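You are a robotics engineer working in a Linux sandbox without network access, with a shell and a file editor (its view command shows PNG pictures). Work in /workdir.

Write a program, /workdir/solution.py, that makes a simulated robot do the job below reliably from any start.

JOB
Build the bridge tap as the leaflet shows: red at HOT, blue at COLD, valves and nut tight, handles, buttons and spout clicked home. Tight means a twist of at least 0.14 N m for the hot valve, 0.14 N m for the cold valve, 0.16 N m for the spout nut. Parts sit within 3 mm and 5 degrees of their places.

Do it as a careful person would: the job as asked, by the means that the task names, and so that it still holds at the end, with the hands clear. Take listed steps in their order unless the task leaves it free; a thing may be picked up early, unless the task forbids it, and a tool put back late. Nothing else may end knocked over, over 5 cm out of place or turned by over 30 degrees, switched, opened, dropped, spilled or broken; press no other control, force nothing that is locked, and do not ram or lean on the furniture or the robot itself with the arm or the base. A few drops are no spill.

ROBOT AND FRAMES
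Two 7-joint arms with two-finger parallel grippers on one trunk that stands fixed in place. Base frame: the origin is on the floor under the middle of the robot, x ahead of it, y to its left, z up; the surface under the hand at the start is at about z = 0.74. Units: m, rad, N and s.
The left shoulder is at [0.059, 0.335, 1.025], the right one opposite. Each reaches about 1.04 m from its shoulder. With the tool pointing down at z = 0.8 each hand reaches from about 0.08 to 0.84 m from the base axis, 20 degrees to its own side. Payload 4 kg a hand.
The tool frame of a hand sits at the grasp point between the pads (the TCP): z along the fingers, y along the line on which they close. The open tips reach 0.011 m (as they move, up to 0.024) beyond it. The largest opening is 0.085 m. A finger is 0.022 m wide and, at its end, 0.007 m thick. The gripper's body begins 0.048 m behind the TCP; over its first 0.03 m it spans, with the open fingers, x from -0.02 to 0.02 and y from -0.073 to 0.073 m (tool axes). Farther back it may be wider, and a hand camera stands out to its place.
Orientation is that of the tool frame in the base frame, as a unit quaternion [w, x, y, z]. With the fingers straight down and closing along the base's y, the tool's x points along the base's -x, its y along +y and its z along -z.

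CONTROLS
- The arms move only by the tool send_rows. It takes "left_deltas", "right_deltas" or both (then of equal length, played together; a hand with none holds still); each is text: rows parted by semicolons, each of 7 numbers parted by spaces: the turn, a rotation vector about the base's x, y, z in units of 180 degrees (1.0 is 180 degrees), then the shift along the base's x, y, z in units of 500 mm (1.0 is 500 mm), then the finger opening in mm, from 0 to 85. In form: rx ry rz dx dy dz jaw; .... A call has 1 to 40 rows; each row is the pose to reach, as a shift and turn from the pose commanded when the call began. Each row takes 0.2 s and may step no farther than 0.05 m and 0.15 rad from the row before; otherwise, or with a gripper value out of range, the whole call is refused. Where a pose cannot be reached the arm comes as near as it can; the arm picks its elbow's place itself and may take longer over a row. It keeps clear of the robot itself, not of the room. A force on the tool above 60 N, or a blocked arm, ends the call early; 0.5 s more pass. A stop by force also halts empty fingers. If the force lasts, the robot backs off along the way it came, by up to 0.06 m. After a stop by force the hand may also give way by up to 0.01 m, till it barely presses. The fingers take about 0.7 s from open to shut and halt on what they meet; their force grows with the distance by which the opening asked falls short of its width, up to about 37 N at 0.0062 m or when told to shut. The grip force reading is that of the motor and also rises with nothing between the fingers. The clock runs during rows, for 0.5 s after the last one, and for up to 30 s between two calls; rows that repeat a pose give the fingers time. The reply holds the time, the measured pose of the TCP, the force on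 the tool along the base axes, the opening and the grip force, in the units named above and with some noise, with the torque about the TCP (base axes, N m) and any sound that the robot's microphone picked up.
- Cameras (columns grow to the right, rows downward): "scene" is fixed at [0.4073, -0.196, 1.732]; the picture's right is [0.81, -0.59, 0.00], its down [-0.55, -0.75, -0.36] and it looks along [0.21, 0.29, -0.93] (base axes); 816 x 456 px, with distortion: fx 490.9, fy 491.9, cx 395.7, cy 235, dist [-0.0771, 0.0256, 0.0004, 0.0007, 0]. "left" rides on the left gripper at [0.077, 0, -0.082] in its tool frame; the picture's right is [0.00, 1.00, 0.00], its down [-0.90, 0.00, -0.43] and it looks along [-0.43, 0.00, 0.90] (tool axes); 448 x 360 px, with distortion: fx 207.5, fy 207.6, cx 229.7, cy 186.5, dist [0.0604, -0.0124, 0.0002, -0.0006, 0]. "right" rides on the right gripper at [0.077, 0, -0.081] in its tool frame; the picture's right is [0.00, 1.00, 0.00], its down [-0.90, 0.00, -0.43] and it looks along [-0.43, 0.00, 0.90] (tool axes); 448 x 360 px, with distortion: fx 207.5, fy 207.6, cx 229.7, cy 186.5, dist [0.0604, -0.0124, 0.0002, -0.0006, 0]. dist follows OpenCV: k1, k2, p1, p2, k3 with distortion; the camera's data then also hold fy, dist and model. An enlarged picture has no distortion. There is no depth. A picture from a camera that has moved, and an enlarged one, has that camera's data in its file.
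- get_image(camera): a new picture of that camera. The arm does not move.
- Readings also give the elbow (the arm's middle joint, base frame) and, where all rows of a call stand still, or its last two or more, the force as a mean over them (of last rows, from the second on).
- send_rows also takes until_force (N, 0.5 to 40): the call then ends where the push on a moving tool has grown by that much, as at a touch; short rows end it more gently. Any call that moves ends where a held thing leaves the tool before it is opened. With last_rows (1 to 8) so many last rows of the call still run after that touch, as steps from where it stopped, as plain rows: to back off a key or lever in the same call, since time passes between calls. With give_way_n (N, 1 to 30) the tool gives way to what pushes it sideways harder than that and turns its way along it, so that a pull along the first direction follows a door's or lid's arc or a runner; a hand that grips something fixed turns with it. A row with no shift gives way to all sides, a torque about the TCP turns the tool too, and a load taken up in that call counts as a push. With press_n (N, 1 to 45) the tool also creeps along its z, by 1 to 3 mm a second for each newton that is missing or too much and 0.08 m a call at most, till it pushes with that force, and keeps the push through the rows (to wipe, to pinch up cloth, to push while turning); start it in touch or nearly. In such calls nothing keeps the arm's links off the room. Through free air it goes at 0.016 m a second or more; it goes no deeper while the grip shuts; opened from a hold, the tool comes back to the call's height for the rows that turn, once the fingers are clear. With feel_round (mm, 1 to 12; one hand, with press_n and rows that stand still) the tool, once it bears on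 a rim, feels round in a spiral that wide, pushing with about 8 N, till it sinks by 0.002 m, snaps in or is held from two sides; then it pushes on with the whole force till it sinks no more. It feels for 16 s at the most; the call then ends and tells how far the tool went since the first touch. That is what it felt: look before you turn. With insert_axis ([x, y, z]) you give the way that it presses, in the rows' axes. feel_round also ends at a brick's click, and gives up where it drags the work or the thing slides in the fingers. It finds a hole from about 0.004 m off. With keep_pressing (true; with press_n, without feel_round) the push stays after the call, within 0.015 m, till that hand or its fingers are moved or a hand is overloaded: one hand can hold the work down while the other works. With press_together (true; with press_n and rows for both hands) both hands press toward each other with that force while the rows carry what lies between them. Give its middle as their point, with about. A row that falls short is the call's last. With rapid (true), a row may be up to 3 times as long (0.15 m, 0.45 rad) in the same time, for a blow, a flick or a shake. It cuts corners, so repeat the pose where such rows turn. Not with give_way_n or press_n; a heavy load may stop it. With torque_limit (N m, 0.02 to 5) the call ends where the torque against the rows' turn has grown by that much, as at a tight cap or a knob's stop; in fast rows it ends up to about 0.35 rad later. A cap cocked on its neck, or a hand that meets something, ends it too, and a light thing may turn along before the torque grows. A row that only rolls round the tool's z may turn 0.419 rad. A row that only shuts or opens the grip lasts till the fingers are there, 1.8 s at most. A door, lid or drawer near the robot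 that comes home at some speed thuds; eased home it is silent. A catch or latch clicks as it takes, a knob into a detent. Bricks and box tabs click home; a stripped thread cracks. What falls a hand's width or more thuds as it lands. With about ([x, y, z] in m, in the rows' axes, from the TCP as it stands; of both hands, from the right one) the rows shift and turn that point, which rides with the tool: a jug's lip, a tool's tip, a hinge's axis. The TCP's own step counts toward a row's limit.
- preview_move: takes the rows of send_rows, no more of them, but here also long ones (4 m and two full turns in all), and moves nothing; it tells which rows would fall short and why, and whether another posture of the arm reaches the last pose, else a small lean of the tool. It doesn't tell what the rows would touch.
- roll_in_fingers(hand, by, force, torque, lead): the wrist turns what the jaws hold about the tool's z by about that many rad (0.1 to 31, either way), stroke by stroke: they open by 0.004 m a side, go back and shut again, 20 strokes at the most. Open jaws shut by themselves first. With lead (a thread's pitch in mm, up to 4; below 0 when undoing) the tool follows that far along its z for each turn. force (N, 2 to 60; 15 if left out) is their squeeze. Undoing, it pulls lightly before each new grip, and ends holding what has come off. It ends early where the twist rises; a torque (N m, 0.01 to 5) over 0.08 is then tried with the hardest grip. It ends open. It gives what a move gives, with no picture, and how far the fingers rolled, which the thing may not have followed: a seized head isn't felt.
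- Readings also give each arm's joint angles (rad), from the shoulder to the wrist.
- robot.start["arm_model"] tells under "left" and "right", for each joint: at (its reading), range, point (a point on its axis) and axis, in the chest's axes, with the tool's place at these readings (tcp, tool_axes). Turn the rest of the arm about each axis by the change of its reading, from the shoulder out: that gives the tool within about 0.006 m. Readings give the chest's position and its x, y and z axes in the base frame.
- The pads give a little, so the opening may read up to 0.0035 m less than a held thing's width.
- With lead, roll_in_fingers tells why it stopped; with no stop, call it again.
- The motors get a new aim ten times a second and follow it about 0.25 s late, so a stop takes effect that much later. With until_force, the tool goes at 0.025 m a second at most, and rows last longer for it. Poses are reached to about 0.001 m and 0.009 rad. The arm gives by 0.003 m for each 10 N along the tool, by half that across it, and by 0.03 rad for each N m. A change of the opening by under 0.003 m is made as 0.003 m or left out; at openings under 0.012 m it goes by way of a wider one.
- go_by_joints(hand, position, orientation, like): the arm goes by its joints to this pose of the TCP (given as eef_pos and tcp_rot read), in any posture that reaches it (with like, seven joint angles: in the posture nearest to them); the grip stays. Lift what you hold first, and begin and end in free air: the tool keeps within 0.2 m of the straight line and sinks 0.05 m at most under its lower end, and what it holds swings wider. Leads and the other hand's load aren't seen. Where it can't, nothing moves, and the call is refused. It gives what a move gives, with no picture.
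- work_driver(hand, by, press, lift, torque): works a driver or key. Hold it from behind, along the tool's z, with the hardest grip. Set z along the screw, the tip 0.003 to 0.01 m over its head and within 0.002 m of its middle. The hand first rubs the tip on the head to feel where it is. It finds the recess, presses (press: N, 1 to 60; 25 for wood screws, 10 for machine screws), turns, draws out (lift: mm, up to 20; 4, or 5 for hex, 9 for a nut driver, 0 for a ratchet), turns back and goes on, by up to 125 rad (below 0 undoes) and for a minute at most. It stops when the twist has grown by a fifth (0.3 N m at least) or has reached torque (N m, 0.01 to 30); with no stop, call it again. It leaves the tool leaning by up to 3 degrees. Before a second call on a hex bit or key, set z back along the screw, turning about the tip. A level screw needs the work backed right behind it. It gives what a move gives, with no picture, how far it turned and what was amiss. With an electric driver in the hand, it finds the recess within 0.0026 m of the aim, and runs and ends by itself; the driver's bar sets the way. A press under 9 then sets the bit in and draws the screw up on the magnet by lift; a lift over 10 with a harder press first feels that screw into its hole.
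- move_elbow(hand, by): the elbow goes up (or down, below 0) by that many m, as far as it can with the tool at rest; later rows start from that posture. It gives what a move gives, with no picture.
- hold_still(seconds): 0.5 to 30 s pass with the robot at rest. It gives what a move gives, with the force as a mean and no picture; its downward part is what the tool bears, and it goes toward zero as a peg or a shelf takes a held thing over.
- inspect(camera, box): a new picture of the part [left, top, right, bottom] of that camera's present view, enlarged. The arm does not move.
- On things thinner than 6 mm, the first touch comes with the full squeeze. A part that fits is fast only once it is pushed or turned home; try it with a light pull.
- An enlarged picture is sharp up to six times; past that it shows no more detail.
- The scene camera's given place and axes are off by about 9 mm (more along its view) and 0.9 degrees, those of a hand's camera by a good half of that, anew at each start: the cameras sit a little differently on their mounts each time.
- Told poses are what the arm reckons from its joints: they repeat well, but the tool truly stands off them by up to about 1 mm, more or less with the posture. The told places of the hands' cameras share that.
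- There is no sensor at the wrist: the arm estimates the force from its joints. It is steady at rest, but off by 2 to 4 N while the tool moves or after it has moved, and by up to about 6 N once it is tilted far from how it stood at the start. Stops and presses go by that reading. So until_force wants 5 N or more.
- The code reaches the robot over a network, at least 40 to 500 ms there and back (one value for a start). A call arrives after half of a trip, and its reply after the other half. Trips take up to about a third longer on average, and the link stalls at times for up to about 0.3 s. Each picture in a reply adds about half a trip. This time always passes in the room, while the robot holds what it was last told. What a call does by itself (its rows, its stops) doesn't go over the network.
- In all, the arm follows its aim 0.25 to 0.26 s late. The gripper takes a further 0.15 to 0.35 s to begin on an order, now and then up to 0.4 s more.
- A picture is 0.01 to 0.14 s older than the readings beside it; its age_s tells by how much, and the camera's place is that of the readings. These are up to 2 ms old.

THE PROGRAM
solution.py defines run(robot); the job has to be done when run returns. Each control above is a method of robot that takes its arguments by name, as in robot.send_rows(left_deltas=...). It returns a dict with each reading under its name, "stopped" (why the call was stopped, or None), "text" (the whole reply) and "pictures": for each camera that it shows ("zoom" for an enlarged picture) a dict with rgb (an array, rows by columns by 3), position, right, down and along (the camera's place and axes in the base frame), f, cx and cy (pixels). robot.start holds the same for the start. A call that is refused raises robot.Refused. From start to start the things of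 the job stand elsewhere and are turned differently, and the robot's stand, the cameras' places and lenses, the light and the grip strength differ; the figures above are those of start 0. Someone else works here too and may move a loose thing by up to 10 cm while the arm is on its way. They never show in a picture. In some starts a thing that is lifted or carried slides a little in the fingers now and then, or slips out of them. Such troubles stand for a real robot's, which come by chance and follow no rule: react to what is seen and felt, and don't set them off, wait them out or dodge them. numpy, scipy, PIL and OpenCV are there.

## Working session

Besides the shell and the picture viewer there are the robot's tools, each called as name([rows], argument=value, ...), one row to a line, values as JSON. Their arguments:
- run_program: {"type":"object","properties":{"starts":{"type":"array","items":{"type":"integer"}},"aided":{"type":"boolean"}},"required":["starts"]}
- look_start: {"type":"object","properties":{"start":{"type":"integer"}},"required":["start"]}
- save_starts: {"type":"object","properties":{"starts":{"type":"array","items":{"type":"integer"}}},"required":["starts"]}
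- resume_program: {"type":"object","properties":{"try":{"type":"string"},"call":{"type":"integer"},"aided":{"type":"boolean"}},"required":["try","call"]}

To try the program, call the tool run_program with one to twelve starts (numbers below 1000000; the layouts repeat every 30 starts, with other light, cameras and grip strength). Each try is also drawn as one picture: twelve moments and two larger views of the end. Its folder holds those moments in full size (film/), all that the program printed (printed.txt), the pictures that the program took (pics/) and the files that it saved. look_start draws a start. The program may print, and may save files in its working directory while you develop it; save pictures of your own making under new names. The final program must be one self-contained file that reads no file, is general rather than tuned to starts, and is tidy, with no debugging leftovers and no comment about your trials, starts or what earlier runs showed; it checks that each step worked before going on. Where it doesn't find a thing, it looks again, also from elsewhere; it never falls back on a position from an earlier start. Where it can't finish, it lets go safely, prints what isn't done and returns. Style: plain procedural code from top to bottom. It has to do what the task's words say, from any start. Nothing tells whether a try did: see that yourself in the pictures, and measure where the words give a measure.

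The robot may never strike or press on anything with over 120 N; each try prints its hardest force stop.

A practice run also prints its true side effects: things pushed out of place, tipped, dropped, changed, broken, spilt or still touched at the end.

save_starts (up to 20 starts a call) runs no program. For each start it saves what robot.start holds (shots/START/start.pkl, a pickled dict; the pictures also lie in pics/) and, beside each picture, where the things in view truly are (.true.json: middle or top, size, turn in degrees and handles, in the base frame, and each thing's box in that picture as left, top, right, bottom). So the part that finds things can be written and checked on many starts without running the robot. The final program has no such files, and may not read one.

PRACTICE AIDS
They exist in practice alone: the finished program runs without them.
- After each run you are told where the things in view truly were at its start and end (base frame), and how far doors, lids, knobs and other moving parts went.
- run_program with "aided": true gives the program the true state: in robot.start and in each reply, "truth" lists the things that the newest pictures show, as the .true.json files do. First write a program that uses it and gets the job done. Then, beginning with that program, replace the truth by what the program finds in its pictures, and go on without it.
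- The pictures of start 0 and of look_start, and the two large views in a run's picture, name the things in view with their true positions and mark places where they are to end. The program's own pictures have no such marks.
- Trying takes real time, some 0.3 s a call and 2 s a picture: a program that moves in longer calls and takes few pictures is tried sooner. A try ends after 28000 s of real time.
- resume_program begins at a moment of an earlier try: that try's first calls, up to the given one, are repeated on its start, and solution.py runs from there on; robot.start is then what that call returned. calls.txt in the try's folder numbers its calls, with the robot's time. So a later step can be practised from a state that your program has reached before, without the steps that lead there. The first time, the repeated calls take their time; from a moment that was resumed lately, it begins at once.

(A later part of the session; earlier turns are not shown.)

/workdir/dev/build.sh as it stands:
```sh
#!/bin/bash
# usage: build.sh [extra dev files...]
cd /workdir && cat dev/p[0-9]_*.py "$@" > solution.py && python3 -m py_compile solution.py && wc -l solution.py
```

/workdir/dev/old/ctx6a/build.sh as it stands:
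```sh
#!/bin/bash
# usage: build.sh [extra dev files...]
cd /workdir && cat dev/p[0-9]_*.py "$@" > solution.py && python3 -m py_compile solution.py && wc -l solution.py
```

run_program(starts=[138,139,140,141,142,143,144,145,146,147,148,149])

```text
start 138: the program ran to its end; ended at 796 s after 432 calls; force stops 0; side effects: none; picture: runs/041_start138/film.png
truly, at the start (base frame, m): valve shroud middle [0.595, 0.27, 0.763], turned -90.0 degrees; valve shroud middle [0.675, 0.27, 0.763], turned -90.0 degrees; bearing ring middle [0.755, 0.27, 0.755], turned -90.0 degrees; hot valve middle [0.66, 0.18, 0.783], turned -90.0 degrees; hot handle middle [0.595, -0.28, 0.764], turned -90.0 degrees; hot button middle [0.765, 0.18, 0.775], turned -90.0 degrees; cold valve middle [0.595, 0.18, 0.783], turned -90.0 degrees; cold handle middle [0.695, -0.28, 0.764], turned -70.0 degrees; cold button middle [0.715, 0.18, 0.775], turned -90.0 degrees; spout nut middle [0.57, -0.185, 0.759], turned -90.0 degrees; swivel spout middle [0.82, -0.074, 0.828], turned 180.0 degrees; tap body middle [0.665, 0.0, 0.792], turned -90.0 degrees
truly, at the end (base frame, m): valve shroud middle [0.666, -0.075, 0.825], turned -120.0 degrees; valve shroud middle [0.666, 0.075, 0.825], turned -120.0 degrees; bearing ring middle [0.665, -0.001, 0.821], turned -120.0 degrees; hot valve middle [0.666, 0.075, 0.823], turned -103.0 degrees; hot handle middle [0.666, 0.075, 0.852], turned -90.0 degrees; hot button middle [0.666, 0.075, 0.867], turned -106.0 degrees; cold valve middle [0.666, -0.075, 0.823], turned -105.0 degrees; cold handle middle [0.666, -0.075, 0.852], turned -91.0 degrees; cold button middle [0.666, -0.075, 0.867], turned -135.0 degrees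; spout nut middle [0.666, 0.0, 0.833], turned -73.0 degrees; swivel spout middle [0.612, 0.0, 0.889], turned -90.0 degrees

start 139: the program ran to its end; ended at 858 s after 421 calls; force stops 0; side effects: none; picture: runs/041_start139/film.png
truly, at the start (base frame, m): valve shroud middle [0.595, 0.27, 0.763], turned -90.0 degrees; valve shroud middle [0.675, 0.27, 0.763], turned -90.0 degrees; bearing ring middle [0.755, 0.27, 0.755], turned -90.0 degrees; hot valve middle [0.66, 0.18, 0.783], turned -90.0 degrees; hot handle middle [0.595, -0.28, 0.764], turned -90.0 degrees; hot button middle [0.765, 0.18, 0.775], turned -90.0 degrees; cold valve middle [0.595, 0.18, 0.783], turned -90.0 degrees; cold handle middle [0.695, -0.28, 0.764], turned -70.0 degrees; cold button middle [0.715, 0.18, 0.775], turned -90.0 degrees; spout nut middle [0.57, -0.185, 0.759], turned -90.0 degrees; swivel spout middle [0.82, -0.074, 0.828], turned 180.0 degrees; tap body middle [0.665, 0.0, 0.792], turned -90.0 degrees; tap board middle [0.685, 0.0, 0.761], turned -90.0 degrees
truly, at the end (base frame, m): valve shroud middle [0.666, -0.075, 0.825], turned -120.0 degrees; valve shroud middle [0.665, 0.075, 0.825], turned -120.0 degrees; bearing ring middle [0.666, 0.0, 0.821], turned -120.0 degrees; hot valve middle [0.666, 0.075, 0.823], turned -104.0 degrees; hot handle middle [0.666, 0.075, 0.852], turned -89.0 degrees; hot button middle [0.666, 0.075, 0.867], turned -105.0 degrees; cold valve middle [0.666, -0.075, 0.823], turned -103.0 degrees; cold handle middle [0.666, -0.075, 0.852], turned -89.0 degrees; cold button middle [0.666, -0.075, 0.867], turned -135.0 degrees; spout nut middle [0.666, 0.0, 0.833], turned -73.0 degrees; swivel spout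 middle [0.611, 0.0, 0.889], turned -90.0 degrees

start 140: the program ran to its end; ended at 770 s after 399 calls; force stops 0; side effects: none; picture: runs/041_start140/film.png
truly, at the start (base frame, m): valve shroud middle [0.595, 0.27, 0.763], turned -90.0 degrees; valve shroud middle [0.675, 0.27, 0.763], turned -90.0 degrees; bearing ring middle [0.755, 0.27, 0.755], turned -90.0 degrees; hot valve middle [0.66, 0.18, 0.783], turned -90.0 degrees; hot handle middle [0.595, -0.28, 0.764], turned -90.0 degrees; hot button middle [0.765, 0.18, 0.775], turned -90.0 degrees; cold valve middle [0.595, 0.18, 0.783], turned -90.0 degrees; cold handle middle [0.695, -0.28, 0.764], turned -70.0 degrees; cold button middle [0.715, 0.18, 0.775], turned -90.0 degrees; spout nut middle [0.57, -0.185, 0.759], turned -90.0 degrees; swivel spout middle [0.82, -0.074, 0.828], turned 180.0 degrees; tap body middle [0.665, 0.0, 0.792], turned -90.0 degrees; tap board middle [0.685, 0.0, 0.761], turned -90.0 degrees
truly, at the end (base frame, m): valve shroud middle [0.666, -0.076, 0.825], turned -120.0 degrees; valve shroud middle [0.666, 0.075, 0.825], turned -120.0 degrees; bearing ring middle [0.665, 0.0, 0.821], turned -120.0 degrees; hot valve middle [0.665, 0.075, 0.823], turned -91.0 degrees; hot handle middle [0.665, 0.075, 0.852], turned -89.0 degrees; hot button middle [0.665, 0.075, 0.867], turned -105.0 degrees; cold valve middle [0.665, -0.075, 0.823], turned -105.0 degrees; cold handle middle [0.665, -0.075, 0.852], turned -90.0 degrees; cold button middle [0.665, -0.075, 0.867], turned -135.0 degrees; spout nut middle [0.665, 0.0, 0.833], turned -75.0 degrees; swivel spout middle [0.611, 0.0, 0.889], turned -90.0 degrees

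start 141: the program ran to its end; ended at 963 s after 429 calls; force stops 0; side effects: none; picture: runs/041_start141/film.png
truly, at the start (base frame, m): valve shroud middle [0.595, 0.27, 0.763], turned -90.0 degrees; valve shroud middle [0.675, 0.27, 0.763], turned -90.0 degrees; bearing ring middle [0.755, 0.27, 0.755], turned -90.0 degrees; hot valve middle [0.66, 0.18, 0.783], turned -90.0 degrees; hot handle middle [0.595, -0.28, 0.764], turned -90.0 degrees; hot button middle [0.765, 0.18, 0.775], turned -90.0 degrees; cold valve middle [0.595, 0.18, 0.783], turned -90.0 degrees; cold handle middle [0.695, -0.28, 0.764], turned -70.0 degrees; cold button middle [0.715, 0.18, 0.775], turned -90.0 degrees; spout nut middle [0.57, -0.185, 0.759], turned -90.0 degrees; swivel spout middle [0.82, -0.073, 0.828], turned 180.0 degrees; tap body middle [0.665, 0.0, 0.792], turned -90.0 degrees; tap board middle [0.685, 0.0, 0.761], turned -90.0 degrees
truly, at the end (base frame, m): valve shroud middle [0.665, 0.075, 0.825], turned -120.0 degrees; valve shroud middle [0.666, -0.075, 0.825], turned -120.0 degrees; bearing ring middle [0.665, 0.0, 0.821], turned -120.0 degrees; hot valve middle [0.665, 0.075, 0.823], turned -115.0 degrees; hot handle middle [0.665, 0.075, 0.852], turned -88.0 degrees; hot button middle [0.665, 0.075, 0.867], turned -105.0 degrees; cold valve middle [0.665, -0.075, 0.823], turned -104.0 degrees; cold handle middle [0.665, -0.075, 0.852], turned -91.0 degrees; cold button middle [0.665, -0.075, 0.867], turned -135.0 degrees; spout nut middle [0.665, 0.0, 0.833], turned -75.0 degrees; swivel spout middle [0.611, 0.002, 0.889], turned -92.0 degrees

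start 142: the program ran to its end; ended at 810 s after 410 calls; force stops 0; side effects: none; picture: runs/041_start142/film.png
truly, at the start (base frame, m): valve shroud middle [0.595, 0.27, 0.763], turned -90.0 degrees; valve shroud middle [0.675, 0.27, 0.763], turned -90.0 degrees; bearing ring middle [0.755, 0.27, 0.755], turned -90.0 degrees; hot valve middle [0.66, 0.18, 0.783], turned -90.0 degrees; hot handle middle [0.595, -0.28, 0.764], turned -90.0 degrees; hot button middle [0.765, 0.18, 0.775], turned -90.0 degrees; cold valve middle [0.595, 0.18, 0.783], turned -90.0 degrees; cold handle middle [0.695, -0.28, 0.764], turned -70.0 degrees; cold button middle [0.715, 0.18, 0.775], turned -90.0 degrees; spout nut middle [0.57, -0.185, 0.759], turned -90.0 degrees; swivel spout middle [0.82, -0.074, 0.828], turned 180.0 degrees; tap body middle [0.665, 0.0, 0.792], turned -90.0 degrees; tap board middle [0.685, 0.0, 0.761], turned -90.0 degrees
truly, at the end (base frame, m): valve shroud middle [0.666, -0.076, 0.825], turned -120.0 degrees; valve shroud middle [0.666, 0.075, 0.825], turned -120.0 degrees; bearing ring middle [0.666, 0.0, 0.821], turned -119.0 degrees; hot valve middle [0.665, 0.075, 0.823], turned -124.0 degrees; hot handle middle [0.665, 0.075, 0.852], turned -90.0 degrees; hot button middle [0.665, 0.075, 0.867], turned -105.0 degrees; cold valve middle [0.666, -0.075, 0.823], turned -99.0 degrees; cold handle middle [0.666, -0.075, 0.852], turned -90.0 degrees; cold button middle [0.666, -0.075, 0.867], turned -135.0 degrees; spout nut middle [0.665, 0.0, 0.833], turned -73.0 degrees; swivel spout middle [0.611, 0.0, 0.889], turned -90.0 degrees

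start 143: the program ran to its end; ended at 848 s after 409 calls; force stops 0; side effects: none; picture: runs/041_start143/film.png
truly, at the start (base frame, m): valve shroud middle [0.595, 0.27, 0.763], turned -90.0 degrees; valve shroud middle [0.675, 0.27, 0.763], turned -90.0 degrees; bearing ring middle [0.755, 0.27, 0.755], turned -90.0 degrees; hot valve middle [0.66, 0.18, 0.783], turned -90.0 degrees; hot handle middle [0.595, -0.28, 0.764], turned -90.0 degrees; hot button middle [0.765, 0.18, 0.775], turned -90.0 degrees; cold valve middle [0.595, 0.18, 0.783], turned -90.0 degrees; cold handle middle [0.695, -0.28, 0.764], turned -70.0 degrees; cold button middle [0.715, 0.18, 0.775], turned -90.0 degrees; spout nut middle [0.57, -0.185, 0.759], turned -90.0 degrees; swivel spout middle [0.82, -0.074, 0.828], turned 180.0 degrees; tap body middle [0.665, 0.0, 0.792], turned -90.0 degrees; tap board middle [0.685, 0.0, 0.761], turned -90.0 degrees
truly, at the end (base frame, m): valve shroud middle [0.666, -0.076, 0.825], turned -120.0 degrees; valve shroud middle [0.666, 0.074, 0.825], turned -120.0 degrees; bearing ring middle [0.665, 0.0, 0.821], turned -120.0 degrees; hot valve middle [0.666, 0.075, 0.823], turned -104.0 degrees; hot handle middle [0.666, 0.075, 0.852], turned -90.0 degrees; hot button middle [0.666, 0.075, 0.867], turned -105.0 degrees; cold valve middle [0.666, -0.075, 0.823], turned -105.0 degrees; cold handle middle [0.666, -0.075, 0.852], turned -89.0 degrees; cold button middle [0.666, -0.075, 0.867], turned -135.0 degrees; spout nut middle [0.666, 0.0, 0.833], turned -75.0 degrees; swivel spout middle [0.611, 0.0, 0.889], turned -90.0 degrees

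start 144: the program ran to its end; ended at 880 s after 407 calls; force stops 0; side effects: none; picture: runs/041_start144/film.png
truly, at the start (base frame, m): valve shroud middle [0.595, 0.27, 0.763], turned -90.0 degrees; valve shroud middle [0.675, 0.27, 0.763], turned -90.0 degrees; bearing ring middle [0.755, 0.27, 0.755], turned -90.0 degrees; hot valve middle [0.66, 0.18, 0.783], turned -90.0 degrees; hot handle middle [0.595, -0.28, 0.764], turned -90.0 degrees; hot button middle [0.765, 0.18, 0.775], turned -90.0 degrees; cold valve middle [0.595, 0.18, 0.783], turned -90.0 degrees; cold handle middle [0.695, -0.28, 0.764], turned -70.0 degrees; cold button middle [0.715, 0.18, 0.775], turned -90.0 degrees; spout nut middle [0.57, -0.185, 0.759], turned -90.0 degrees; swivel spout middle [0.82, -0.074, 0.828], turned 180.0 degrees; tap body middle [0.665, 0.0, 0.792], turned -90.0 degrees; tap board middle [0.685, 0.0, 0.761], turned -90.0 degrees
truly, at the end (base frame, m): valve shroud middle [0.665, -0.075, 0.825], turned -121.0 degrees; valve shroud middle [0.665, 0.075, 0.825], turned -105.0 degrees; bearing ring middle [0.665, 0.0, 0.821], turned -121.0 degrees; hot valve middle [0.665, 0.075, 0.823], turned -74.0 degrees; hot handle middle [0.665, 0.075, 0.852], turned -90.0 degrees; hot button middle [0.665, 0.075, 0.867], turned -90.0 degrees; cold valve middle [0.665, -0.075, 0.823], turned -105.0 degrees; cold handle middle [0.665, -0.075, 0.852], turned -89.0 degrees; cold button middle [0.665, -0.075, 0.867], turned -136.0 degrees; spout nut middle [0.665, 0.0, 0.833], turned -76.0 degrees; swivel spout middle [0.611, 0.001, 0.889], turned -91.0 degrees

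start 145: the program ran to its end; ended at 802 s after 404 calls; force stops 0; side effects: none; picture: runs/041_start145/film.png
truly, at the start (base frame, m): valve shroud middle [0.595, 0.27, 0.763], turned -90.0 degrees; valve shroud middle [0.675, 0.27, 0.763], turned -90.0 degrees; bearing ring middle [0.755, 0.27, 0.755], turned -90.0 degrees; hot valve middle [0.66, 0.18, 0.783], turned -90.0 degrees; hot handle middle [0.595, -0.28, 0.764], turned -90.0 degrees; hot button middle [0.765, 0.18, 0.775], turned -90.0 degrees; cold valve middle [0.595, 0.18, 0.783], turned -90.0 degrees; cold handle middle [0.695, -0.28, 0.764], turned -70.0 degrees; cold button middle [0.715, 0.18, 0.775], turned -90.0 degrees; spout nut middle [0.57, -0.185, 0.759], turned -90.0 degrees; swivel spout middle [0.82, -0.074, 0.828], turned 180.0 degrees; tap body middle [0.665, 0.0, 0.792], turned -90.0 degrees; tap board middle [0.685, 0.0, 0.761], turned -90.0 degrees
truly, at the end (base frame, m): valve shroud middle [0.666, 0.075, 0.825], turned -120.0 degrees; valve shroud middle [0.665, -0.076, 0.825], turned -120.0 degrees; bearing ring middle [0.665, 0.0, 0.821], turned -120.0 degrees; hot valve middle [0.665, 0.075, 0.823], turned -104.0 degrees; hot handle middle [0.665, 0.075, 0.852], turned -90.0 degrees; hot button middle [0.665, 0.075, 0.867], turned -105.0 degrees; cold valve middle [0.665, -0.075, 0.823], turned -104.0 degrees; cold handle middle [0.665, -0.075, 0.852], turned -90.0 degrees; cold button middle [0.665, -0.075, 0.867], turned -135.0 degrees; spout nut middle [0.665, 0.0, 0.833], turned -74.0 degrees; swivel spout middle [0.611, 0.0, 0.889], turned -90.0 degrees

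start 146: the program ran to its end; ended at 773 s after 414 calls; force stops 0; side effects: none; picture: runs/041_start146/film.png
truly, at the start (base frame, m): valve shroud middle [0.595, 0.27, 0.763], turned -90.0 degrees; valve shroud middle [0.675, 0.27, 0.763], turned -90.0 degrees; bearing ring middle [0.755, 0.27, 0.755], turned -90.0 degrees; hot valve middle [0.66, 0.18, 0.783], turned -90.0 degrees; hot handle middle [0.595, -0.28, 0.764], turned -90.0 degrees; hot button middle [0.765, 0.18, 0.775], turned -90.0 degrees; cold valve middle [0.595, 0.18, 0.783], turned -90.0 degrees; cold handle middle [0.695, -0.28, 0.764], turned -70.0 degrees; cold button middle [0.715, 0.18, 0.775], turned -90.0 degrees; spout nut middle [0.57, -0.185, 0.759], turned -90.0 degrees; swivel spout middle [0.82, -0.074, 0.828], turned 180.0 degrees; tap body middle [0.665, 0.0, 0.792], turned -90.0 degrees
truly, at the end (base frame, m): valve shroud middle [0.666, -0.076, 0.825], turned -120.0 degrees; valve shroud middle [0.666, 0.074, 0.825], turned -120.0 degrees; bearing ring middle [0.666, -0.001, 0.821], turned -120.0 degrees; hot valve middle [0.666, 0.075, 0.823], turned -93.0 degrees; hot handle middle [0.666, 0.075, 0.852], turned -91.0 degrees; hot button middle [0.666, 0.075, 0.867], turned -105.0 degrees; cold valve middle [0.665, -0.075, 0.823], turned -105.0 degrees; cold handle middle [0.665, -0.075, 0.852], turned -92.0 degrees; cold button middle [0.665, -0.075, 0.867], turned -135.0 degrees; spout nut middle [0.666, 0.0, 0.833], turned -75.0 degrees; swivel spout middle [0.611, 0.0, 0.889], turned -91.0 degrees

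start 147: the program ran to its end; ended at 803 s after 425 calls; force stops 0; side effects: none; picture: runs/041_start147/film.png
truly, at the start (base frame, m): valve shroud middle [0.595, 0.27, 0.763], turned -90.0 degrees; valve shroud middle [0.675, 0.27, 0.763], turned -90.0 degrees; bearing ring middle [0.755, 0.27, 0.755], turned -90.0 degrees; hot valve middle [0.66, 0.18, 0.783], turned -90.0 degrees; hot handle middle [0.595, -0.28, 0.764], turned -90.0 degrees; hot button middle [0.765, 0.18, 0.775], turned -90.0 degrees; cold valve middle [0.595, 0.18, 0.783], turned -90.0 degrees; cold handle middle [0.695, -0.28, 0.764], turned -70.0 degrees; cold button middle [0.715, 0.18, 0.775], turned -90.0 degrees; spout nut middle [0.57, -0.185, 0.759], turned -90.0 degrees; swivel spout middle [0.82, -0.074, 0.828], turned 180.0 degrees; tap body middle [0.665, 0.0, 0.792], turned -90.0 degrees; tap board middle [0.685, 0.0, 0.761], turned -90.0 degrees
truly, at the end (base frame, m): valve shroud middle [0.666, -0.076, 0.825], turned -120.0 degrees; valve shroud middle [0.666, 0.074, 0.825], turned -120.0 degrees; bearing ring middle [0.665, 0.0, 0.821], turned -120.0 degrees; hot valve middle [0.666, 0.075, 0.823], turned -104.0 degrees; hot handle middle [0.666, 0.075, 0.852], turned -88.0 degrees; hot button middle [0.666, 0.075, 0.867], turned -105.0 degrees; cold valve middle [0.666, -0.075, 0.823], turned -104.0 degrees; cold handle middle [0.666, -0.075, 0.852], turned -90.0 degrees; cold button middle [0.666, -0.075, 0.867], turned -135.0 degrees; spout nut middle [0.666, 0.0, 0.833], turned -75.0 degrees; swivel spout middle [0.611, 0.0, 0.889], turned -90.0 degrees

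start 148: the program ran to its end; ended at 763 s after 412 calls; force stops 0; side effects: none; picture: runs/041_start148/film.png
truly, at the start (base frame, m): valve shroud middle [0.595, 0.27, 0.763], turned -90.0 degrees; valve shroud middle [0.675, 0.27, 0.763], turned -90.0 degrees; bearing ring middle [0.755, 0.27, 0.755], turned -90.0 degrees; hot valve middle [0.66, 0.18, 0.783], turned -90.0 degrees; hot handle middle [0.595, -0.28, 0.764], turned -90.0 degrees; hot button middle [0.765, 0.18, 0.775], turned -90.0 degrees; cold valve middle [0.595, 0.18, 0.783], turned -90.0 degrees; cold handle middle [0.695, -0.28, 0.764], turned -70.0 degrees; cold button middle [0.715, 0.18, 0.775], turned -90.0 degrees; spout nut middle [0.57, -0.185, 0.759], turned -90.0 degrees; swivel spout middle [0.82, -0.074, 0.828], turned 180.0 degrees; tap body middle [0.665, 0.0, 0.792], turned -90.0 degrees; tap board middle [0.685, 0.0, 0.761], turned -90.0 degrees
truly, at the end (base frame, m): valve shroud middle [0.665, 0.075, 0.825], turned -120.0 degrees; valve shroud middle [0.666, -0.076, 0.825], turned -126.0 degrees; bearing ring middle [0.665, 0.0, 0.821], turned -120.0 degrees; hot valve middle [0.666, 0.075, 0.823], turned -103.0 degrees; hot handle middle [0.666, 0.075, 0.852], turned -90.0 degrees; hot button middle [0.666, 0.075, 0.867], turned -105.0 degrees; cold valve middle [0.666, -0.075, 0.823], turned -105.0 degrees; cold handle middle [0.666, -0.075, 0.852], turned -92.0 degrees; cold button middle [0.666, -0.075, 0.867], turned -135.0 degrees; spout nut middle [0.666, 0.0, 0.833], turned -74.0 degrees; swivel spout middle [0.611, 0.0, 0.889], turned -90.0 degrees

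start 149: the program ran to its end; ended at 745 s after 410 calls; force stops 0; side effects: none; picture: runs/041_start149/film.png
truly, at the start (base frame, m): valve shroud middle [0.595, 0.27, 0.763], turned -90.0 degrees; valve shroud middle [0.675, 0.27, 0.763], turned -90.0 degrees; bearing ring middle [0.755, 0.27, 0.755], turned -90.0 degrees; hot valve middle [0.66, 0.18, 0.783], turned -90.0 degrees; hot handle middle [0.595, -0.28, 0.764], turned -90.0 degrees; hot button middle [0.765, 0.18, 0.775], turned -90.0 degrees; cold valve middle [0.595, 0.18, 0.783], turned -90.0 degrees; cold handle middle [0.695, -0.28, 0.764], turned -70.0 degrees; cold button middle [0.715, 0.18, 0.775], turned -90.0 degrees; spout nut middle [0.57, -0.185, 0.759], turned -90.0 degrees; swivel spout middle [0.82, -0.074, 0.828], turned 180.0 degrees; tap body middle [0.665, 0.0, 0.792], turned -90.0 degrees; tap board middle [0.685, 0.0, 0.761], turned -90.0 degrees
truly, at the end (base frame, m): valve shroud middle [0.666, -0.075, 0.825], turned -120.0 degrees; valve shroud middle [0.665, 0.075, 0.825], turned -120.0 degrees; bearing ring middle [0.666, -0.001, 0.821], turned -120.0 degrees; hot valve middle [0.666, 0.075, 0.823], turned -104.0 degrees; hot handle middle [0.666, 0.075, 0.852], turned -90.0 degrees; hot button middle [0.666, 0.075, 0.867], turned -105.0 degrees; cold valve middle [0.666, -0.075, 0.823], turned -104.0 degrees; cold handle middle [0.666, -0.075, 0.852], turned -91.0 degrees; cold button middle [0.666, -0.075, 0.867], turned -135.0 degrees; spout nut middle [0.666, 0.0, 0.833], turned -75.0 degrees; swivel spout middle [0.611, 0.0, 0.889], turned -90.0 degrees
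```

```bash
cd /workdir && ls runs/041_start138 && for s in 138 141 144; do echo "== $s"; cat runs/041_start$s/printed.txt; done; head -c 1200 runs/041_start138/calls.txt; echo; grep -n "roll_in" runs/041_start138/calls.txt | cut -c1-400
```

```text
calls.txt
film
film.png
pics
printed.txt
solution.py
== 138
== 141
== 144
1 7.3 s go_by_joints
2 14.7 s go_by_joints
3 15.7 s go_by_joints
4 16.6 s go_by_joints
5 16.8 s inspect
6 20.0 s send_rows
7 20.2 s inspect
8 20.5 s inspect
9 20.8 s inspect
10 21.1 s inspect
11 21.7 s inspect
12 27.2 s send_rows
13 27.4 s inspect
14 29.6 s send_rows
15 29.8 s inspect
16 32.2 s send_rows
17 32.4 s inspect
18 35.6 s send_rows
19 35.8 s inspect
20 38.4 s send_rows
21 38.6 s inspect
22 42.7 s send_rows
23 46.6 s send_rows
24 46.8 s inspect
25 49.0 s send_rows
26 49.2 s inspect
27 51.6 s send_rows
28 51.8 s inspect
29 55.2 s send_rows
30 55.4 s inspect
31 58.0 s send_rows
32 58.2 s inspect
33 61.4 s send_rows
34 61.6 s inspect
35 61.9 s inspect
36 62.2 s inspect
37 62.5 s inspect
38 64.2 s inspect
39 64.8 s inspect
40 65.3 s inspect
41 65.8 s inspect
42 66.4 s inspect
43 66.9 s inspect
44 67.5 s inspect
45 70.1 s send_rows
46 72.5 s send_rows
47 72.7 s inspect
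48 73.0 s inspect
49 73.3 s inspect
50 73.6 s inspect
51 74.7 s inspect
52 75.3 s inspect
53 75.8 s inspect
54 76.4 s inspect
55 78.7 s send_rows
56 78.9 s inspect
57 81.0 s send_rows
58 81.2 s inspect
59 84.0 s send_rows
60 84.2 s inspect
61 87.2 s go_by_joints
62 89.5 s send_rows
63 91.6 s go_by_joints
64 91.8 
108:108 207.1 s roll_in_fingers
155:155 334.8 s roll_in_fingers
265:265 540.4 s roll_in_fingers
```

```bash
cd /workdir && wc -c runs/041_*/printed.txt | tail -1; for d in runs/041_*; do echo -n "$(basename $d): roll $(grep -c roll_in $d/calls.txt) joints $(grep -c go_by $d/calls.txt); "; done; echo; for d in runs/022_* runs/024_* runs/028_* runs/029_*; do [ -f $d/trace.txt ] && echo "$(basename $d) $(grep 'sight_held.*spout' $d/trace.txt | tail -1 | grep -o 'q 0...\|yaw [-0-9.]*' | tr '\n' ' ') | $(grep 'sight_site' $d/trace.txt | tail -1 | grep -o 'yaw [-0-9.]*') | $(grep 'sight_placed.*spout' $d/trace.txt | tail -1 | grep -o 'q 0...\|yaw [-0-9.]*\| y-[0-9.]*' | tr '\n' ' ')"; done
```

```text
0 total
041_start138: roll 3 joints 28; 041_start139: roll 3 joints 28; 041_start140: roll 6 joints 28; 041_start141: roll 4 joints 28; 041_start142: roll 4 joints 28; 041_start143: roll 4 joints 28; 041_start144: roll 4 joints 28; 041_start145: roll 3 joints 28; 041_start146: roll 3 joints 28; 041_start147: roll 3 joints 28; 041_start148: roll 5 joints 28; 041_start149: roll 3 joints 28; 
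024_start106 q 0.77 yaw -179.3  | yaw 0.1 | q 0.83 yaw -179.6  y-90.0 
024_start107 q 0.76 yaw 179.9  | yaw -0.0 | q 0.79 yaw -179.7  y-90.0 
024_start108 q 0.75 yaw -178.9  | yaw 0.2 | q 0.74 yaw -179.3  y-90.0 
024_start109 q 0.82 yaw -177.0  | yaw -0.5 | q 0.84 yaw 180.0  y-90.0 
024_start110 q 0.76 yaw 179.2  | yaw -0.6 | q 0.80 yaw 179.8  y-90.0 
024_start111 q 0.78 yaw 180.0  | yaw -0.1 | q 0.79 yaw -179.9  y-90.0 
024_start112 q 0.83 yaw -178.2  | yaw -0.6 | q 0.79 yaw 179.4  y-90.0 
024_start113 q 0.73 yaw -179.9  | yaw 0.0 | q 0.75 yaw -179.0  y-90.0 
024_start114 q 0.75 yaw -174.7  | yaw 0.0 | q 0.88 yaw 179.9  y-90.0 
024_start115 q 0.74 yaw -170.8  | yaw 0.1 | q 0.76 yaw -180.0  y-90.0 
024_start116 q 0.81 yaw -179.5  | yaw -0.6 | q 0.78 yaw -179.6  y-89.0 
024_start117  | yaw 0.2 | 
028_start126 q 0.79 yaw -179.9  | yaw -0.1 | q 0.77 yaw 180.0 
028_start127 q 0.67 yaw 179.7  | yaw -0.0 | q 0.74 yaw 179.5 
028_start128 q 0.76 yaw -179.7  | yaw 0.1 | q 0.73 yaw 179.8 
028_start129 q 0.70 yaw 179.5  | yaw -0.6 | q 0.76 yaw 179.7 
028_start130 q 0.65 yaw -178.7  | yaw -0.4 | q 0.75 yaw -180.0 
028_start131 q 0.73 yaw 179.4  | yaw -0.3 | q 0.75 yaw 179.0 
028_start132 q 0.80 yaw -180.0  | yaw -0.2 | q 0.76 yaw -179.9 
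028_start133 q 0.80 yaw -178.5  | yaw -0.4 | q 0.76 yaw 179.1 
028_start134 q 0.88 yaw -175.1  | yaw -0.1 | q 0.73 yaw 179.7 
028_start135 q 0.73 yaw -179.5  | yaw 0.0 | q 0.79 yaw 179.8 
028_start136 q 0.67 yaw -171.3  | yaw 0.5 | q 0.77 yaw 178.8 
028_start137 q 0.79 yaw -175.9  | yaw -0.3 | q 0.77 yaw 179.5 
029_start16 q 0.80 yaw -179.4  | yaw -0.1 | q 0.76 yaw 179.6  y-90.0 
029_start24 q 0.73 yaw 179.8  | yaw -0.3 | q 0.76 yaw 179.7  y-90.0 
029_start35 q 0.75 yaw -179.9  | yaw 0.0 | q 0.82 yaw 179.7  y-90.0 
```

View /workdir/runs/041_start141/film.png

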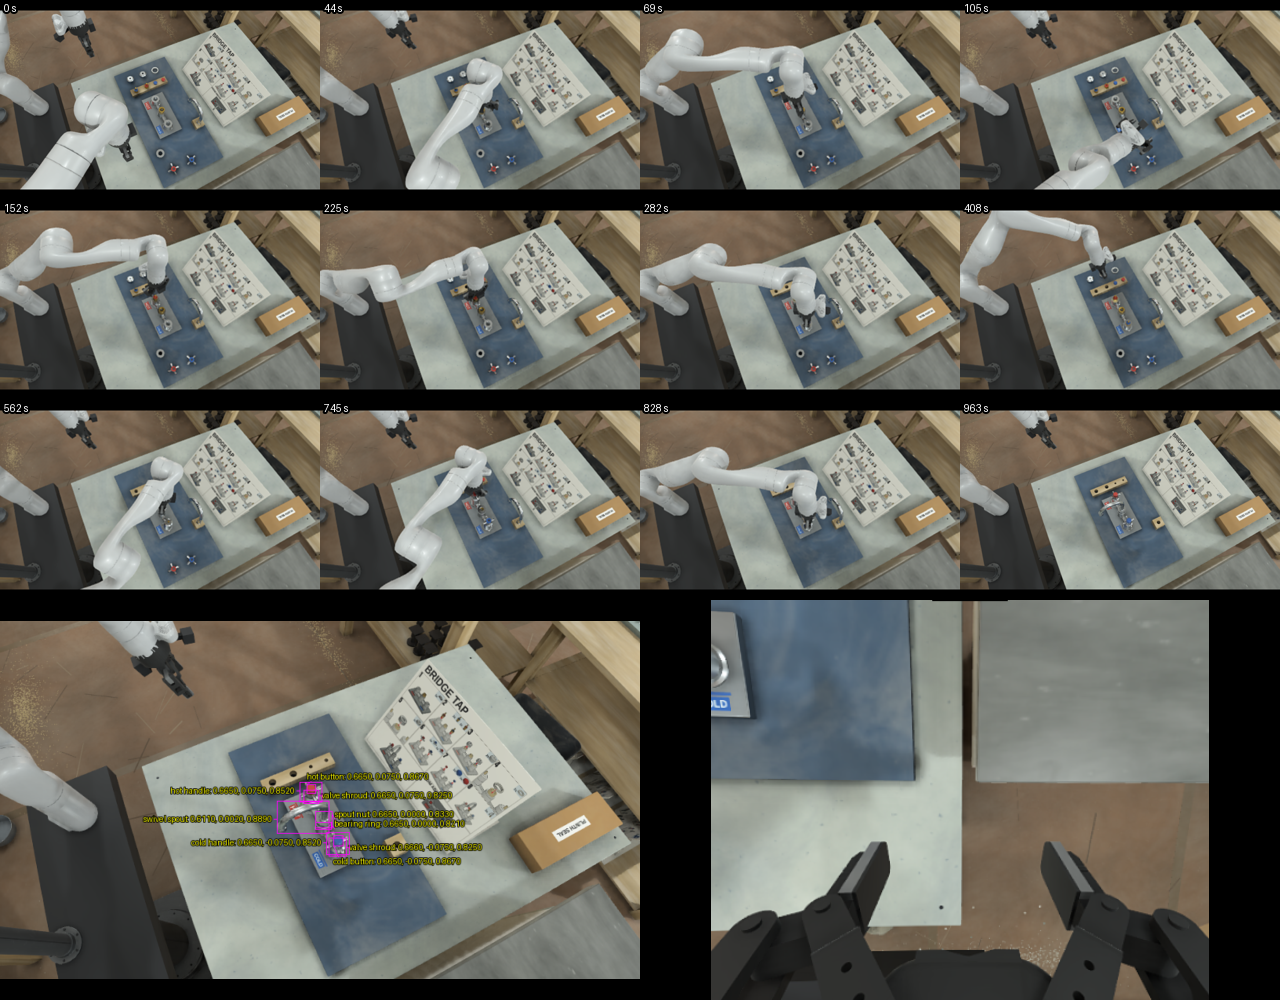

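```bash
cd /workdir && dev/build.sh dev/hooks.py
```

```text
1979 solution.py
```

run_program(starts=[141], aided=true)

```text
start 141: the program ran to its end; ended at 1054 s after 505 calls; force stops 0; side effects: none; picture: runs/042_start141/film.png
truly, at the start (base frame, m): valve shroud middle [0.595, 0.27, 0.763], turned -90.0 degrees; valve shroud middle [0.675, 0.27, 0.763], turned -90.0 degrees; bearing ring middle [0.755, 0.27, 0.755], turned -90.0 degrees; hot valve middle [0.66, 0.18, 0.783], turned -90.0 degrees; hot handle middle [0.595, -0.28, 0.764], turned -90.0 degrees; hot button middle [0.765, 0.18, 0.775], turned -90.0 degrees; cold valve middle [0.595, 0.18, 0.783], turned -90.0 degrees; cold handle middle [0.695, -0.28, 0.764], turned -70.0 degrees; cold button middle [0.715, 0.18, 0.775], turned -90.0 degrees; spout nut middle [0.57, -0.185, 0.759], turned -90.0 degrees; swivel spout middle [0.82, -0.073, 0.828], turned 180.0 degrees; tap body middle [0.665, 0.0, 0.792], turned -90.0 degrees; tap board middle [0.685, 0.0, 0.761], turned -90.0 degrees
truly, at the end (base frame, m): valve shroud middle [0.666, 0.075, 0.825], turned -46.0 degrees; valve shroud middle [0.666, -0.075, 0.825], turned -120.0 degrees; bearing ring middle [0.665, 0.001, 0.821], turned -120.0 degrees; hot valve middle [0.666, 0.075, 0.823], turned -104.0 degrees; hot handle middle [0.666, 0.075, 0.852], turned -92.0 degrees; hot button middle [0.666, 0.075, 0.867], turned -104.0 degrees; cold valve middle [0.666, -0.075, 0.823], turned -112.0 degrees; cold handle middle [0.666, -0.075, 0.852], turned -88.0 degrees; cold button middle [0.666, -0.075, 0.867], turned -135.0 degrees; spout nut middle [0.666, 0.0, 0.833], turned -74.0 degrees;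 swivel spout middle [0.611, 0.001, 0.889], turned -91.0 degrees
END #505 1054s +++++++++++
```

```bash
cd /workdir && cp dev/old/final_a.py solution.py && grep -n "SLID\|LOST\|LOCATE\|PART\|screwed" runs/042_start141/trace.txt | cut -c1-150; sed -n '/PART 10/,$p' runs/042_start141/trace.txt | cut -c1-200
```

```text
16:PART 0 valve red #64 111s
26:  screwed True #108 240s took 96 strokes 7
28:PART 1 valve blue #110 244s
38:  screwed True #156 387s took 100 strokes 7
40:PART 2 shroud blue #158 391s
48:PART 3 shroud red #183 440s
51:  LOST #189 450s shroud [0.594 0.27  0.762] ['take'] [0.0552, 0.0848]
55:  LOCATE #197 464s shroud [0.652 0.233 0.762] found cpu 4
63:PART 4 ring None #217 501s
71:PART 5 nut None #240 540s
81:  screwed True #278 649s took 76 strokes 5
83:PART 6 handle blue #280 651s
107:PART 7 handle red #352 773s
130:PART 8 button blue #424 898s
141:PART 9 button red #449 942s
153:PART 10 spout None #473 982s
PART 10 spout None #473 982s
  plan proper_grips delivery_cost [0.014 0.021 0.033] ('right', 'lean 0.80 cam 0.72 tilt 0.80 twist -0.01') cpu 0.3
  close_look   #479 993s spout  q 0.78 [ 819.4 -129.5  752.9] tilt 2>73 yaw 89.0 | [0.821, -0.073, 0.828] 0.748 y179.0 t2
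  sight_held1  #488 1015s spout  q 0.73 [666.5   0.9 894.8] tilt 1>-0 yaw -178.9 | [0.612, -0.001, 0.973] 0.895 y-90.0 t1
  sight_site   #488 1015s site   q 0.61 [662.9   0.  750.4] tilt 1>22 yaw 0.4 | [0.666, 0.0, 0.792] 0.751 y-90.0 t0
  press 8 foot ['61.1'] #491 1023s right [0.6672, -0.0091, 0.8762] F [1.0, 1.7, 5.3] w 0.0181
   ! #492 1025s ['press', 'press'] {'heard': 'snap'}
  press 15 foot ['60.1'] #492 1025s right [0.6674, -0.0089, 0.8752] F [2.4, 1.7, 12.5] w 0.0181
  sight_placed #499 1036s spout  q 0.82 [664.1   1.1 811.5] tilt 0>0 yaw 179.4 | [0.611, 0.001, 0.889] 0.811 y-91.0 t0
  sight_placed #501 1042s handle q 0.71 [665.  -74.  838.3] tilt 0>-0 yaw 0.1 | [0.666, -0.075, 0.852] 0.839 y-88.0 t0
  sight_placed #504 1050s handle q 0.64 [665.6  75.8 838.3] tilt 0>0 yaw 0.1 | [0.666, 0.075, 0.852] 0.839 y-92.0 t0
```

```bash
cd /workdir && sed -n '1,15p;83,129p' runs/042_start141/trace.txt | cut -c1-175
```

```text
  find_tap     #11 21s site   q 0.73 [668.7   6.8 734.8] tilt 1>-0 yaw 0.0 | [0.665, 0.0, 0.792] 0.751 y-90.0 t0
  identify     #38 70s ring   q 0.89 [753.9 270.7 750.3] tilt 0>0 yaw -0.0 | [0.755, 0.27, 0.755] 0.751 y-90.0 t0
  identify     #39 70s shroud q 0.94 [674.  270.4 750.3] tilt 0>0 yaw 0.0 | [0.675, 0.27, 0.763] 0.751 y-90.0 t0
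  identify     #40 70s button q 0.94 [714.5 180.6 766.3] tilt 0>0 yaw -0.0 | [0.715, 0.18, 0.775] 0.767 y-90.0 t0
  identify     #41 70s shroud q 0.92 [593.9 269.8 750.3] tilt 0>0 yaw -0.0 | [0.595, 0.27, 0.763] 0.751 y-90.0 t0
  identify     #42 70s valve  q 0.84 [594.6 180.  752.3] tilt 0>0 yaw -0.0 | [0.595, 0.18, 0.783] 0.753 y-90.0 t0
  identify     #43 70s valve  q 0.95 [659.5 180.3 752.3] tilt 0>0 yaw 0.0 | [0.66, 0.18, 0.783] 0.753 y-90.0 t0
  identify     #44 70s button q 0.95 [764.3 180.9 766.3] tilt 0>0 yaw -0.0 | [0.765, 0.18, 0.775] 0.767 y-90.0 t0
  identify     #51 86s nut    q 0.89 [ 568.6 -183.6  750.3] tilt 0>-0 yaw -0.0 | [0.57, -0.185, 0.759] 0.751 y-90.0 t0
  identify     #52 86s handle q 0.85 [ 593.8 -278.9  750.3] tilt 0>-0 yaw -0.0 | [0.595, -0.28, 0.764] 0.751 y-90.0 t0
  identify     #53 86s spout  q 0.87 [ 819.5 -128.7  751.4] tilt 2>106 yaw 0.0 | [0.82, -0.073, 0.828] 0.748 y180.0 t2
  identify     #54 86s handle q 0.85 [ 693.9 -278.7  750.3] tilt 0>-0 yaw 0.0 | [0.695, -0.28, 0.764] 0.751 y-70.0 t0
  find_turn    #56 96s handle q 0.76 [ 694.7 -279.7  750.3] tilt 0>-0 yaw 21.2 | [0.695, -0.28, 0.764] 0.751 y-70.0 t0
  find_turn    #58 98s handle q 0.80 [ 594.9 -279.2  750.3] tilt 0>-0 yaw 88.3 | [0.595, -0.28, 0.764] 0.751 y-90.0 t0
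  find_turn    #60 102s spout  q 0.69 [ 821.3 -127.4  751.4] tilt 2>107 yaw 90.1 | [0.82, -0.073, 0.828] 0.748 y180.0 t2
PART 6 handle blue #280 651s
  plan proper_grips delivery_cost [0.02  0.026 0.038] ('right', 'lean 0.00 cam 0.00 tilt 0.00 twist 0.02') cpu 0.2
  close_look   #286 663s handle q 0.76 [ 694.9 -279.4  750.3] tilt 0>-0 yaw 18.6 | [0.695, -0.28, 0.764] 0.751 y-70.0 t0
  sight_held1  #291 672s handle q 0.81 [621.  -62.6 877.9] tilt 0>-0 yaw 2.1 | [0.621, -0.064, 0.891] 0.878 y-88.0 t0
  sight_site   #292 672s site   q 0.74 [664.4 -73.7 750.3] tilt 0>-0 yaw 0.4 | [0.665, 0.0, 0.792] 0.751 y-90.0 t0
  sight_held1  #294 675s handle q 0.80 [664.4 -74.1 860.8] tilt 0>0 yaw 0.8 | [0.665, -0.075, 0.874] 0.861 y-90.0 t0
  press 8 foot ['89.0'] #296 680s right [0.6646, -0.0739, 0.8805] F [-4.1, -1.5, 7.3] w 0.0232
  sight_placed #301 687s handle q 0.75 [664.4 -73.9 839.8] tilt 0>0 yaw -2.0 | [0.665, -0.075, 0.853] 0.84 y-91.0 t0
  plan proper_grips squaring_cost [0.02  0.026 0.038] ('right', 'lean 0.00 cam 0.00 tilt 0.00 twist 0.08') cpu 0.2
  sight_placed #309 701s handle q 0.76 [664.4 -74.  838.3] tilt 0>-0 yaw 3.3 | [0.665, -0.075, 0.853] 0.84 y-88.0 t0
  plan proper_grips squaring_cost [0.02  0.026 0.038] ('right', 'lean 0.00 cam 0.00 tilt 0.00 twist -0.09') cpu 0.2
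  sight_placed #317 714s handle q 0.75 [664.4 -73.8 838.3] tilt 0>0 yaw -2.3 | [0.665, -0.075, 0.853] 0.84 y-91.0 t0
  plan proper_grips squaring_cost [0.02  0.026 0.038] ('right', 'lean 0.00 cam 0.00 tilt 0.00 twist 0.07') cpu 0.2
  sight_placed #325 728s handle q 0.75 [664.3 -74.  839.3] tilt 0>0 yaw 4.5 | [0.665, -0.075, 0.853] 0.84 y-87.0 t0
  plan proper_grips squaring_cost [0.02  0.026 0.038] ('right', 'lean 0.00 cam 0.00 tilt 0.00 twist -0.07') cpu 0.2
  sight_placed #333 741s handle q 0.76 [664.  -73.9 838.3] tilt 0>0 yaw -2.1 | [0.665, -0.074, 0.853] 0.84 y-91.0 t0
  plan proper_grips squaring_cost [0.02  0.026 0.038] ('right', 'lean 0.00 cam 0.00 tilt 0.00 twist 0.08') cpu 0.2
  sight_placed #341 754s handle q 0.74 [664.3 -73.7 838.3] tilt 0>-0 yaw 0.2 | [0.665, -0.074, 0.853] 0.84 y-88.0 t0
  press 15 foot [] #345 762s right [0.6645, -0.0734, 0.8894] F [-3.9, -1.9, 15.1] w 0.0
  press 25 foot [] #346 764s right [0.6646, -0.0734, 0.8892] F [-7.4, -3.6, 25.3] w 0.0
  press 35 foot [] #347 766s right [0.6646, -0.0734, 0.889] F [-10.7, -5.1, 34.2] w 0.0
   ! #348 768s ['press', 'press'] {'heard': 'snap'}
  press 45 foot [] #348 768s right [0.6648, -0.0735, 0.8881] F [-13.5, -6.5, 44.8] w 0.0
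  sight_placed #352 773s handle q 0.75 [664.4 -73.6 838.3] tilt 0>-0 yaw 0.1 | [0.665, -0.075, 0.852] 0.839 y-88.0 t0
PART 7 handle red #352 773s
  plan proper_grips delivery_cost [0.02  0.026 0.038] ('right', 'lean 0.12 cam 0.12 tilt 0.12 twist 0.39') cpu 0.3
  close_look   #358 783s handle q 0.77 [ 595.2 -279.1  750.3] tilt 0>-0 yaw 90.1 | [0.595, -0.28, 0.764] 0.751 y-90.0 t0
  sight_held1  #363 792s handle q 0.86 [624.2  53.2 877.8] tilt 0>0 yaw 91.0 | [0.625, 0.053, 0.891] 0.878 y-90.0 t0
  sight_site   #364 792s site   q 0.76 [664.1  76.3 750.3] tilt 0>-0 yaw 0.4 | [0.665, 0.0, 0.792] 0.751 y-90.0 t0
  sight_held1  #366 796s handle q 0.89 [664.   76.4 860.9] tilt 0>-0 yaw 90.5 | [0.665, 0.076, 0.874] 0.861 y-90.0 t0
  press 8 foot ['88.8'] #369 803s right [0.6634, 0.0758, 0.8818] F [-3.2, 0.1, 7.6] w 0.0239
  sight_placed #375 815s handle q 0.70 [665.1  75.5 839.8] tilt 0>0 yaw 2.5 | [0.665, 0.075, 0.853] 0.84 y-89.0 t0
  plan proper_grips squaring_cost [0.02  0.026 0.038] ('left', 'lean 0.00 cam 0.00 tilt 0.00 twist -0.08') cpu 0.2
  sight_placed #383 828s handle q 0.75 [664.8  75.7 838.3] tilt 0>0 yaw -2.9 | [0.665, 0.075, 0.853] 0.84 y-92.0 t0
  plan proper_grips squaring_cost [0.02  0.026 0.038] ('left', 'lean 0.00 cam 0.00 tilt 0.00 twist 0.09') cpu 0.2
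  sight_placed #391 842s handle q 0.71 [665.1  76.1 838.3] tilt 0>0 yaw 2.9 | [0.665, 0.075, 0.853] 0.84 y-88.0 t0
  plan proper_grips squaring_cost [0.02  0.026 0.038] ('left', 'lean 0.00 cam 0.00 tilt 0.00 twist -0.07') cpu 0.2
  sight_placed #399 855s handle q 0.76 [664.7  75.5 838.3] tilt 0>-0 yaw -2.0 | [0.665, 0.075, 0.853] 0.84 y-91.0 t0
  plan proper_grips squaring_cost [0.02  0.026 0.038] ('left', 'lean 0.00 cam 0.00 tilt 0.00 twist 0.10') cpu 0.2
  sight_placed #407 869s handle q 0.76 [664.9  75.6 838.3] tilt 0>0 yaw 3.0 | [0.665, 0.075, 0.853] 0.84 y-89.0 t0
  plan proper_grips squaring_cost [0.02  0.026 0.038] ('left', 'lean 0.00 cam 0.00 tilt 0.00 twist -0.07') cpu 0.2
  sight_placed #415 882s handle q 0.72 [665.1  75.4 838.3] tilt 0>0 yaw 0.4 | [0.665, 0.075, 0.853] 0.84 y-92.0 t0
  press 15 foot [] #418 889s left [0.6655, 0.0749, 0.8883] F [-4.3, -0.2, 15.0] w 0.0
  press 25 foot [] #419 891s left [0.6655, 0.0749, 0.8882] F [-7.4, 1.3, 25.3] w 0.0
   ! #420 893s ['press', 'press'] {'heard': 'snap'}
  press 35 foot [] #420 893s left [0.6656, 0.0752, 0.8871] F [-12.7, 4.4, 34.8] w 0.0
  sight_placed #424 898s handle q 0.73 [665.3  76.  838.3] tilt 0>-0 yaw 0.3 | [0.665, 0.075, 0.852] 0.839 y-92.0 t0
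```

```bash
cd /workdir && cat dev/t19.py dev/dv.py | head -90; python3 dev/t19.py 042_start141:301,341,383,415
```

```text
"""show the views whose fits have a tag: run:call,call (last 2 views up to each call)"""
exec(open('/workdir/dev/dv.py').read())
ims=[]
for a in sys.argv[1:]:
    s,ns=a.split(':'); d=loadrun(s)
    for n in map(int,ns.split(',')):
        for e in [x for x in d['looks'] if x['n']<=n and 'fits' in x][-2:]:
            v=viewof(e); f=[x for x in e['fits'] if x[1] in SHAPES and x[1]!='boss'][:1]
            ims.append(draw(v,[(SHAPES[k],p) for t,k,q,p in f],1,text='%s #%d %s'%(s[-3:],e['n'],f and '%s %.2f'%(f[0][0],f[0][2]))))
sheet(ims,4)
"""offline helpers"""
import json,pickle,sys,glob,time
from PIL import Image
for _f in sorted(glob.glob('/workdir/dev/p[0-9]_*.py')): exec(open(_f).read())
np.set_printoptions(suppress=True,linewidth=190,precision=4)
def loadpic(path):
    d=json.load(open(path+'.json')); d['rgb']=np.array(Image.open(path+'.png').convert('RGB')); return d
def loadrun(name):
    d=pickle.load(open(f'/workdir/runs/{name}/log.pkl','rb'))
    pics=sorted(glob.glob(f'/workdir/runs/{name}/pics/*_zoom.json'),key=lambda p:int(p.split('/')[-1].split('_')[0]))
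    ins=[e for e in d['log'] if e['control']=='inspect']
    pics=pics[len(pics)-len(ins):]
    for e,p in zip(ins,pics): e['path']=p[:-5]
    d['by']={e['n']:e for e in d['log']}; d['looks']=ins
    return d
def viewof(e,mount=None):
    v=make_view(loadpic(e['path']),e['told'],e['mount'] if mount is None else mount,e['screens'] if 'screens' in e else [(e['fingers'][0],finger_boxes(e['fingers'][1]))]+STATE.get('wood',[])); v['n']=e['n']; return v
def draw(view,items,scale=2,others=(),text=None):
    im=cv2.resize(np.clip(view['rgb'],0,255).astype(np.uint8),None,fx=scale,fy=scale,interpolation=cv2.INTER_CUBIC)
    for shape,pose in items:
        p,t=outline(view,shape,pose,others,pixels=5)
        for u,v in project(view,place(pose,p)):
            if abs(u)<5000 and abs(v)<5000: cv2.circle(im,(int(round((u+.5)*scale-.5)),int(round((v+.5)*scale-.5))),1 if scale>1 else 0,(0,255,0),-1)
    if text is not None: cv2.putText(im,str(text),(3,14),0,0.5,(255,255,0),1)
    return im
def sheet(ims,cols,path='/workdir/pics/a.png'):
    h=max(i.shape[0] for i in ims); w=max(i.shape[1] for i in ims); rows=(len(ims)+cols-1)//cols
    m=np.zeros((rows*h,cols*w,3),np.uint8)
    for k,i in enumerate(ims): m[(k//cols)*h:(k//cols)*h+i.shape[0],(k%cols)*w:(k%cols)*w+i.shape[1]]=i
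    Image.fromarray(m).save(path)
```

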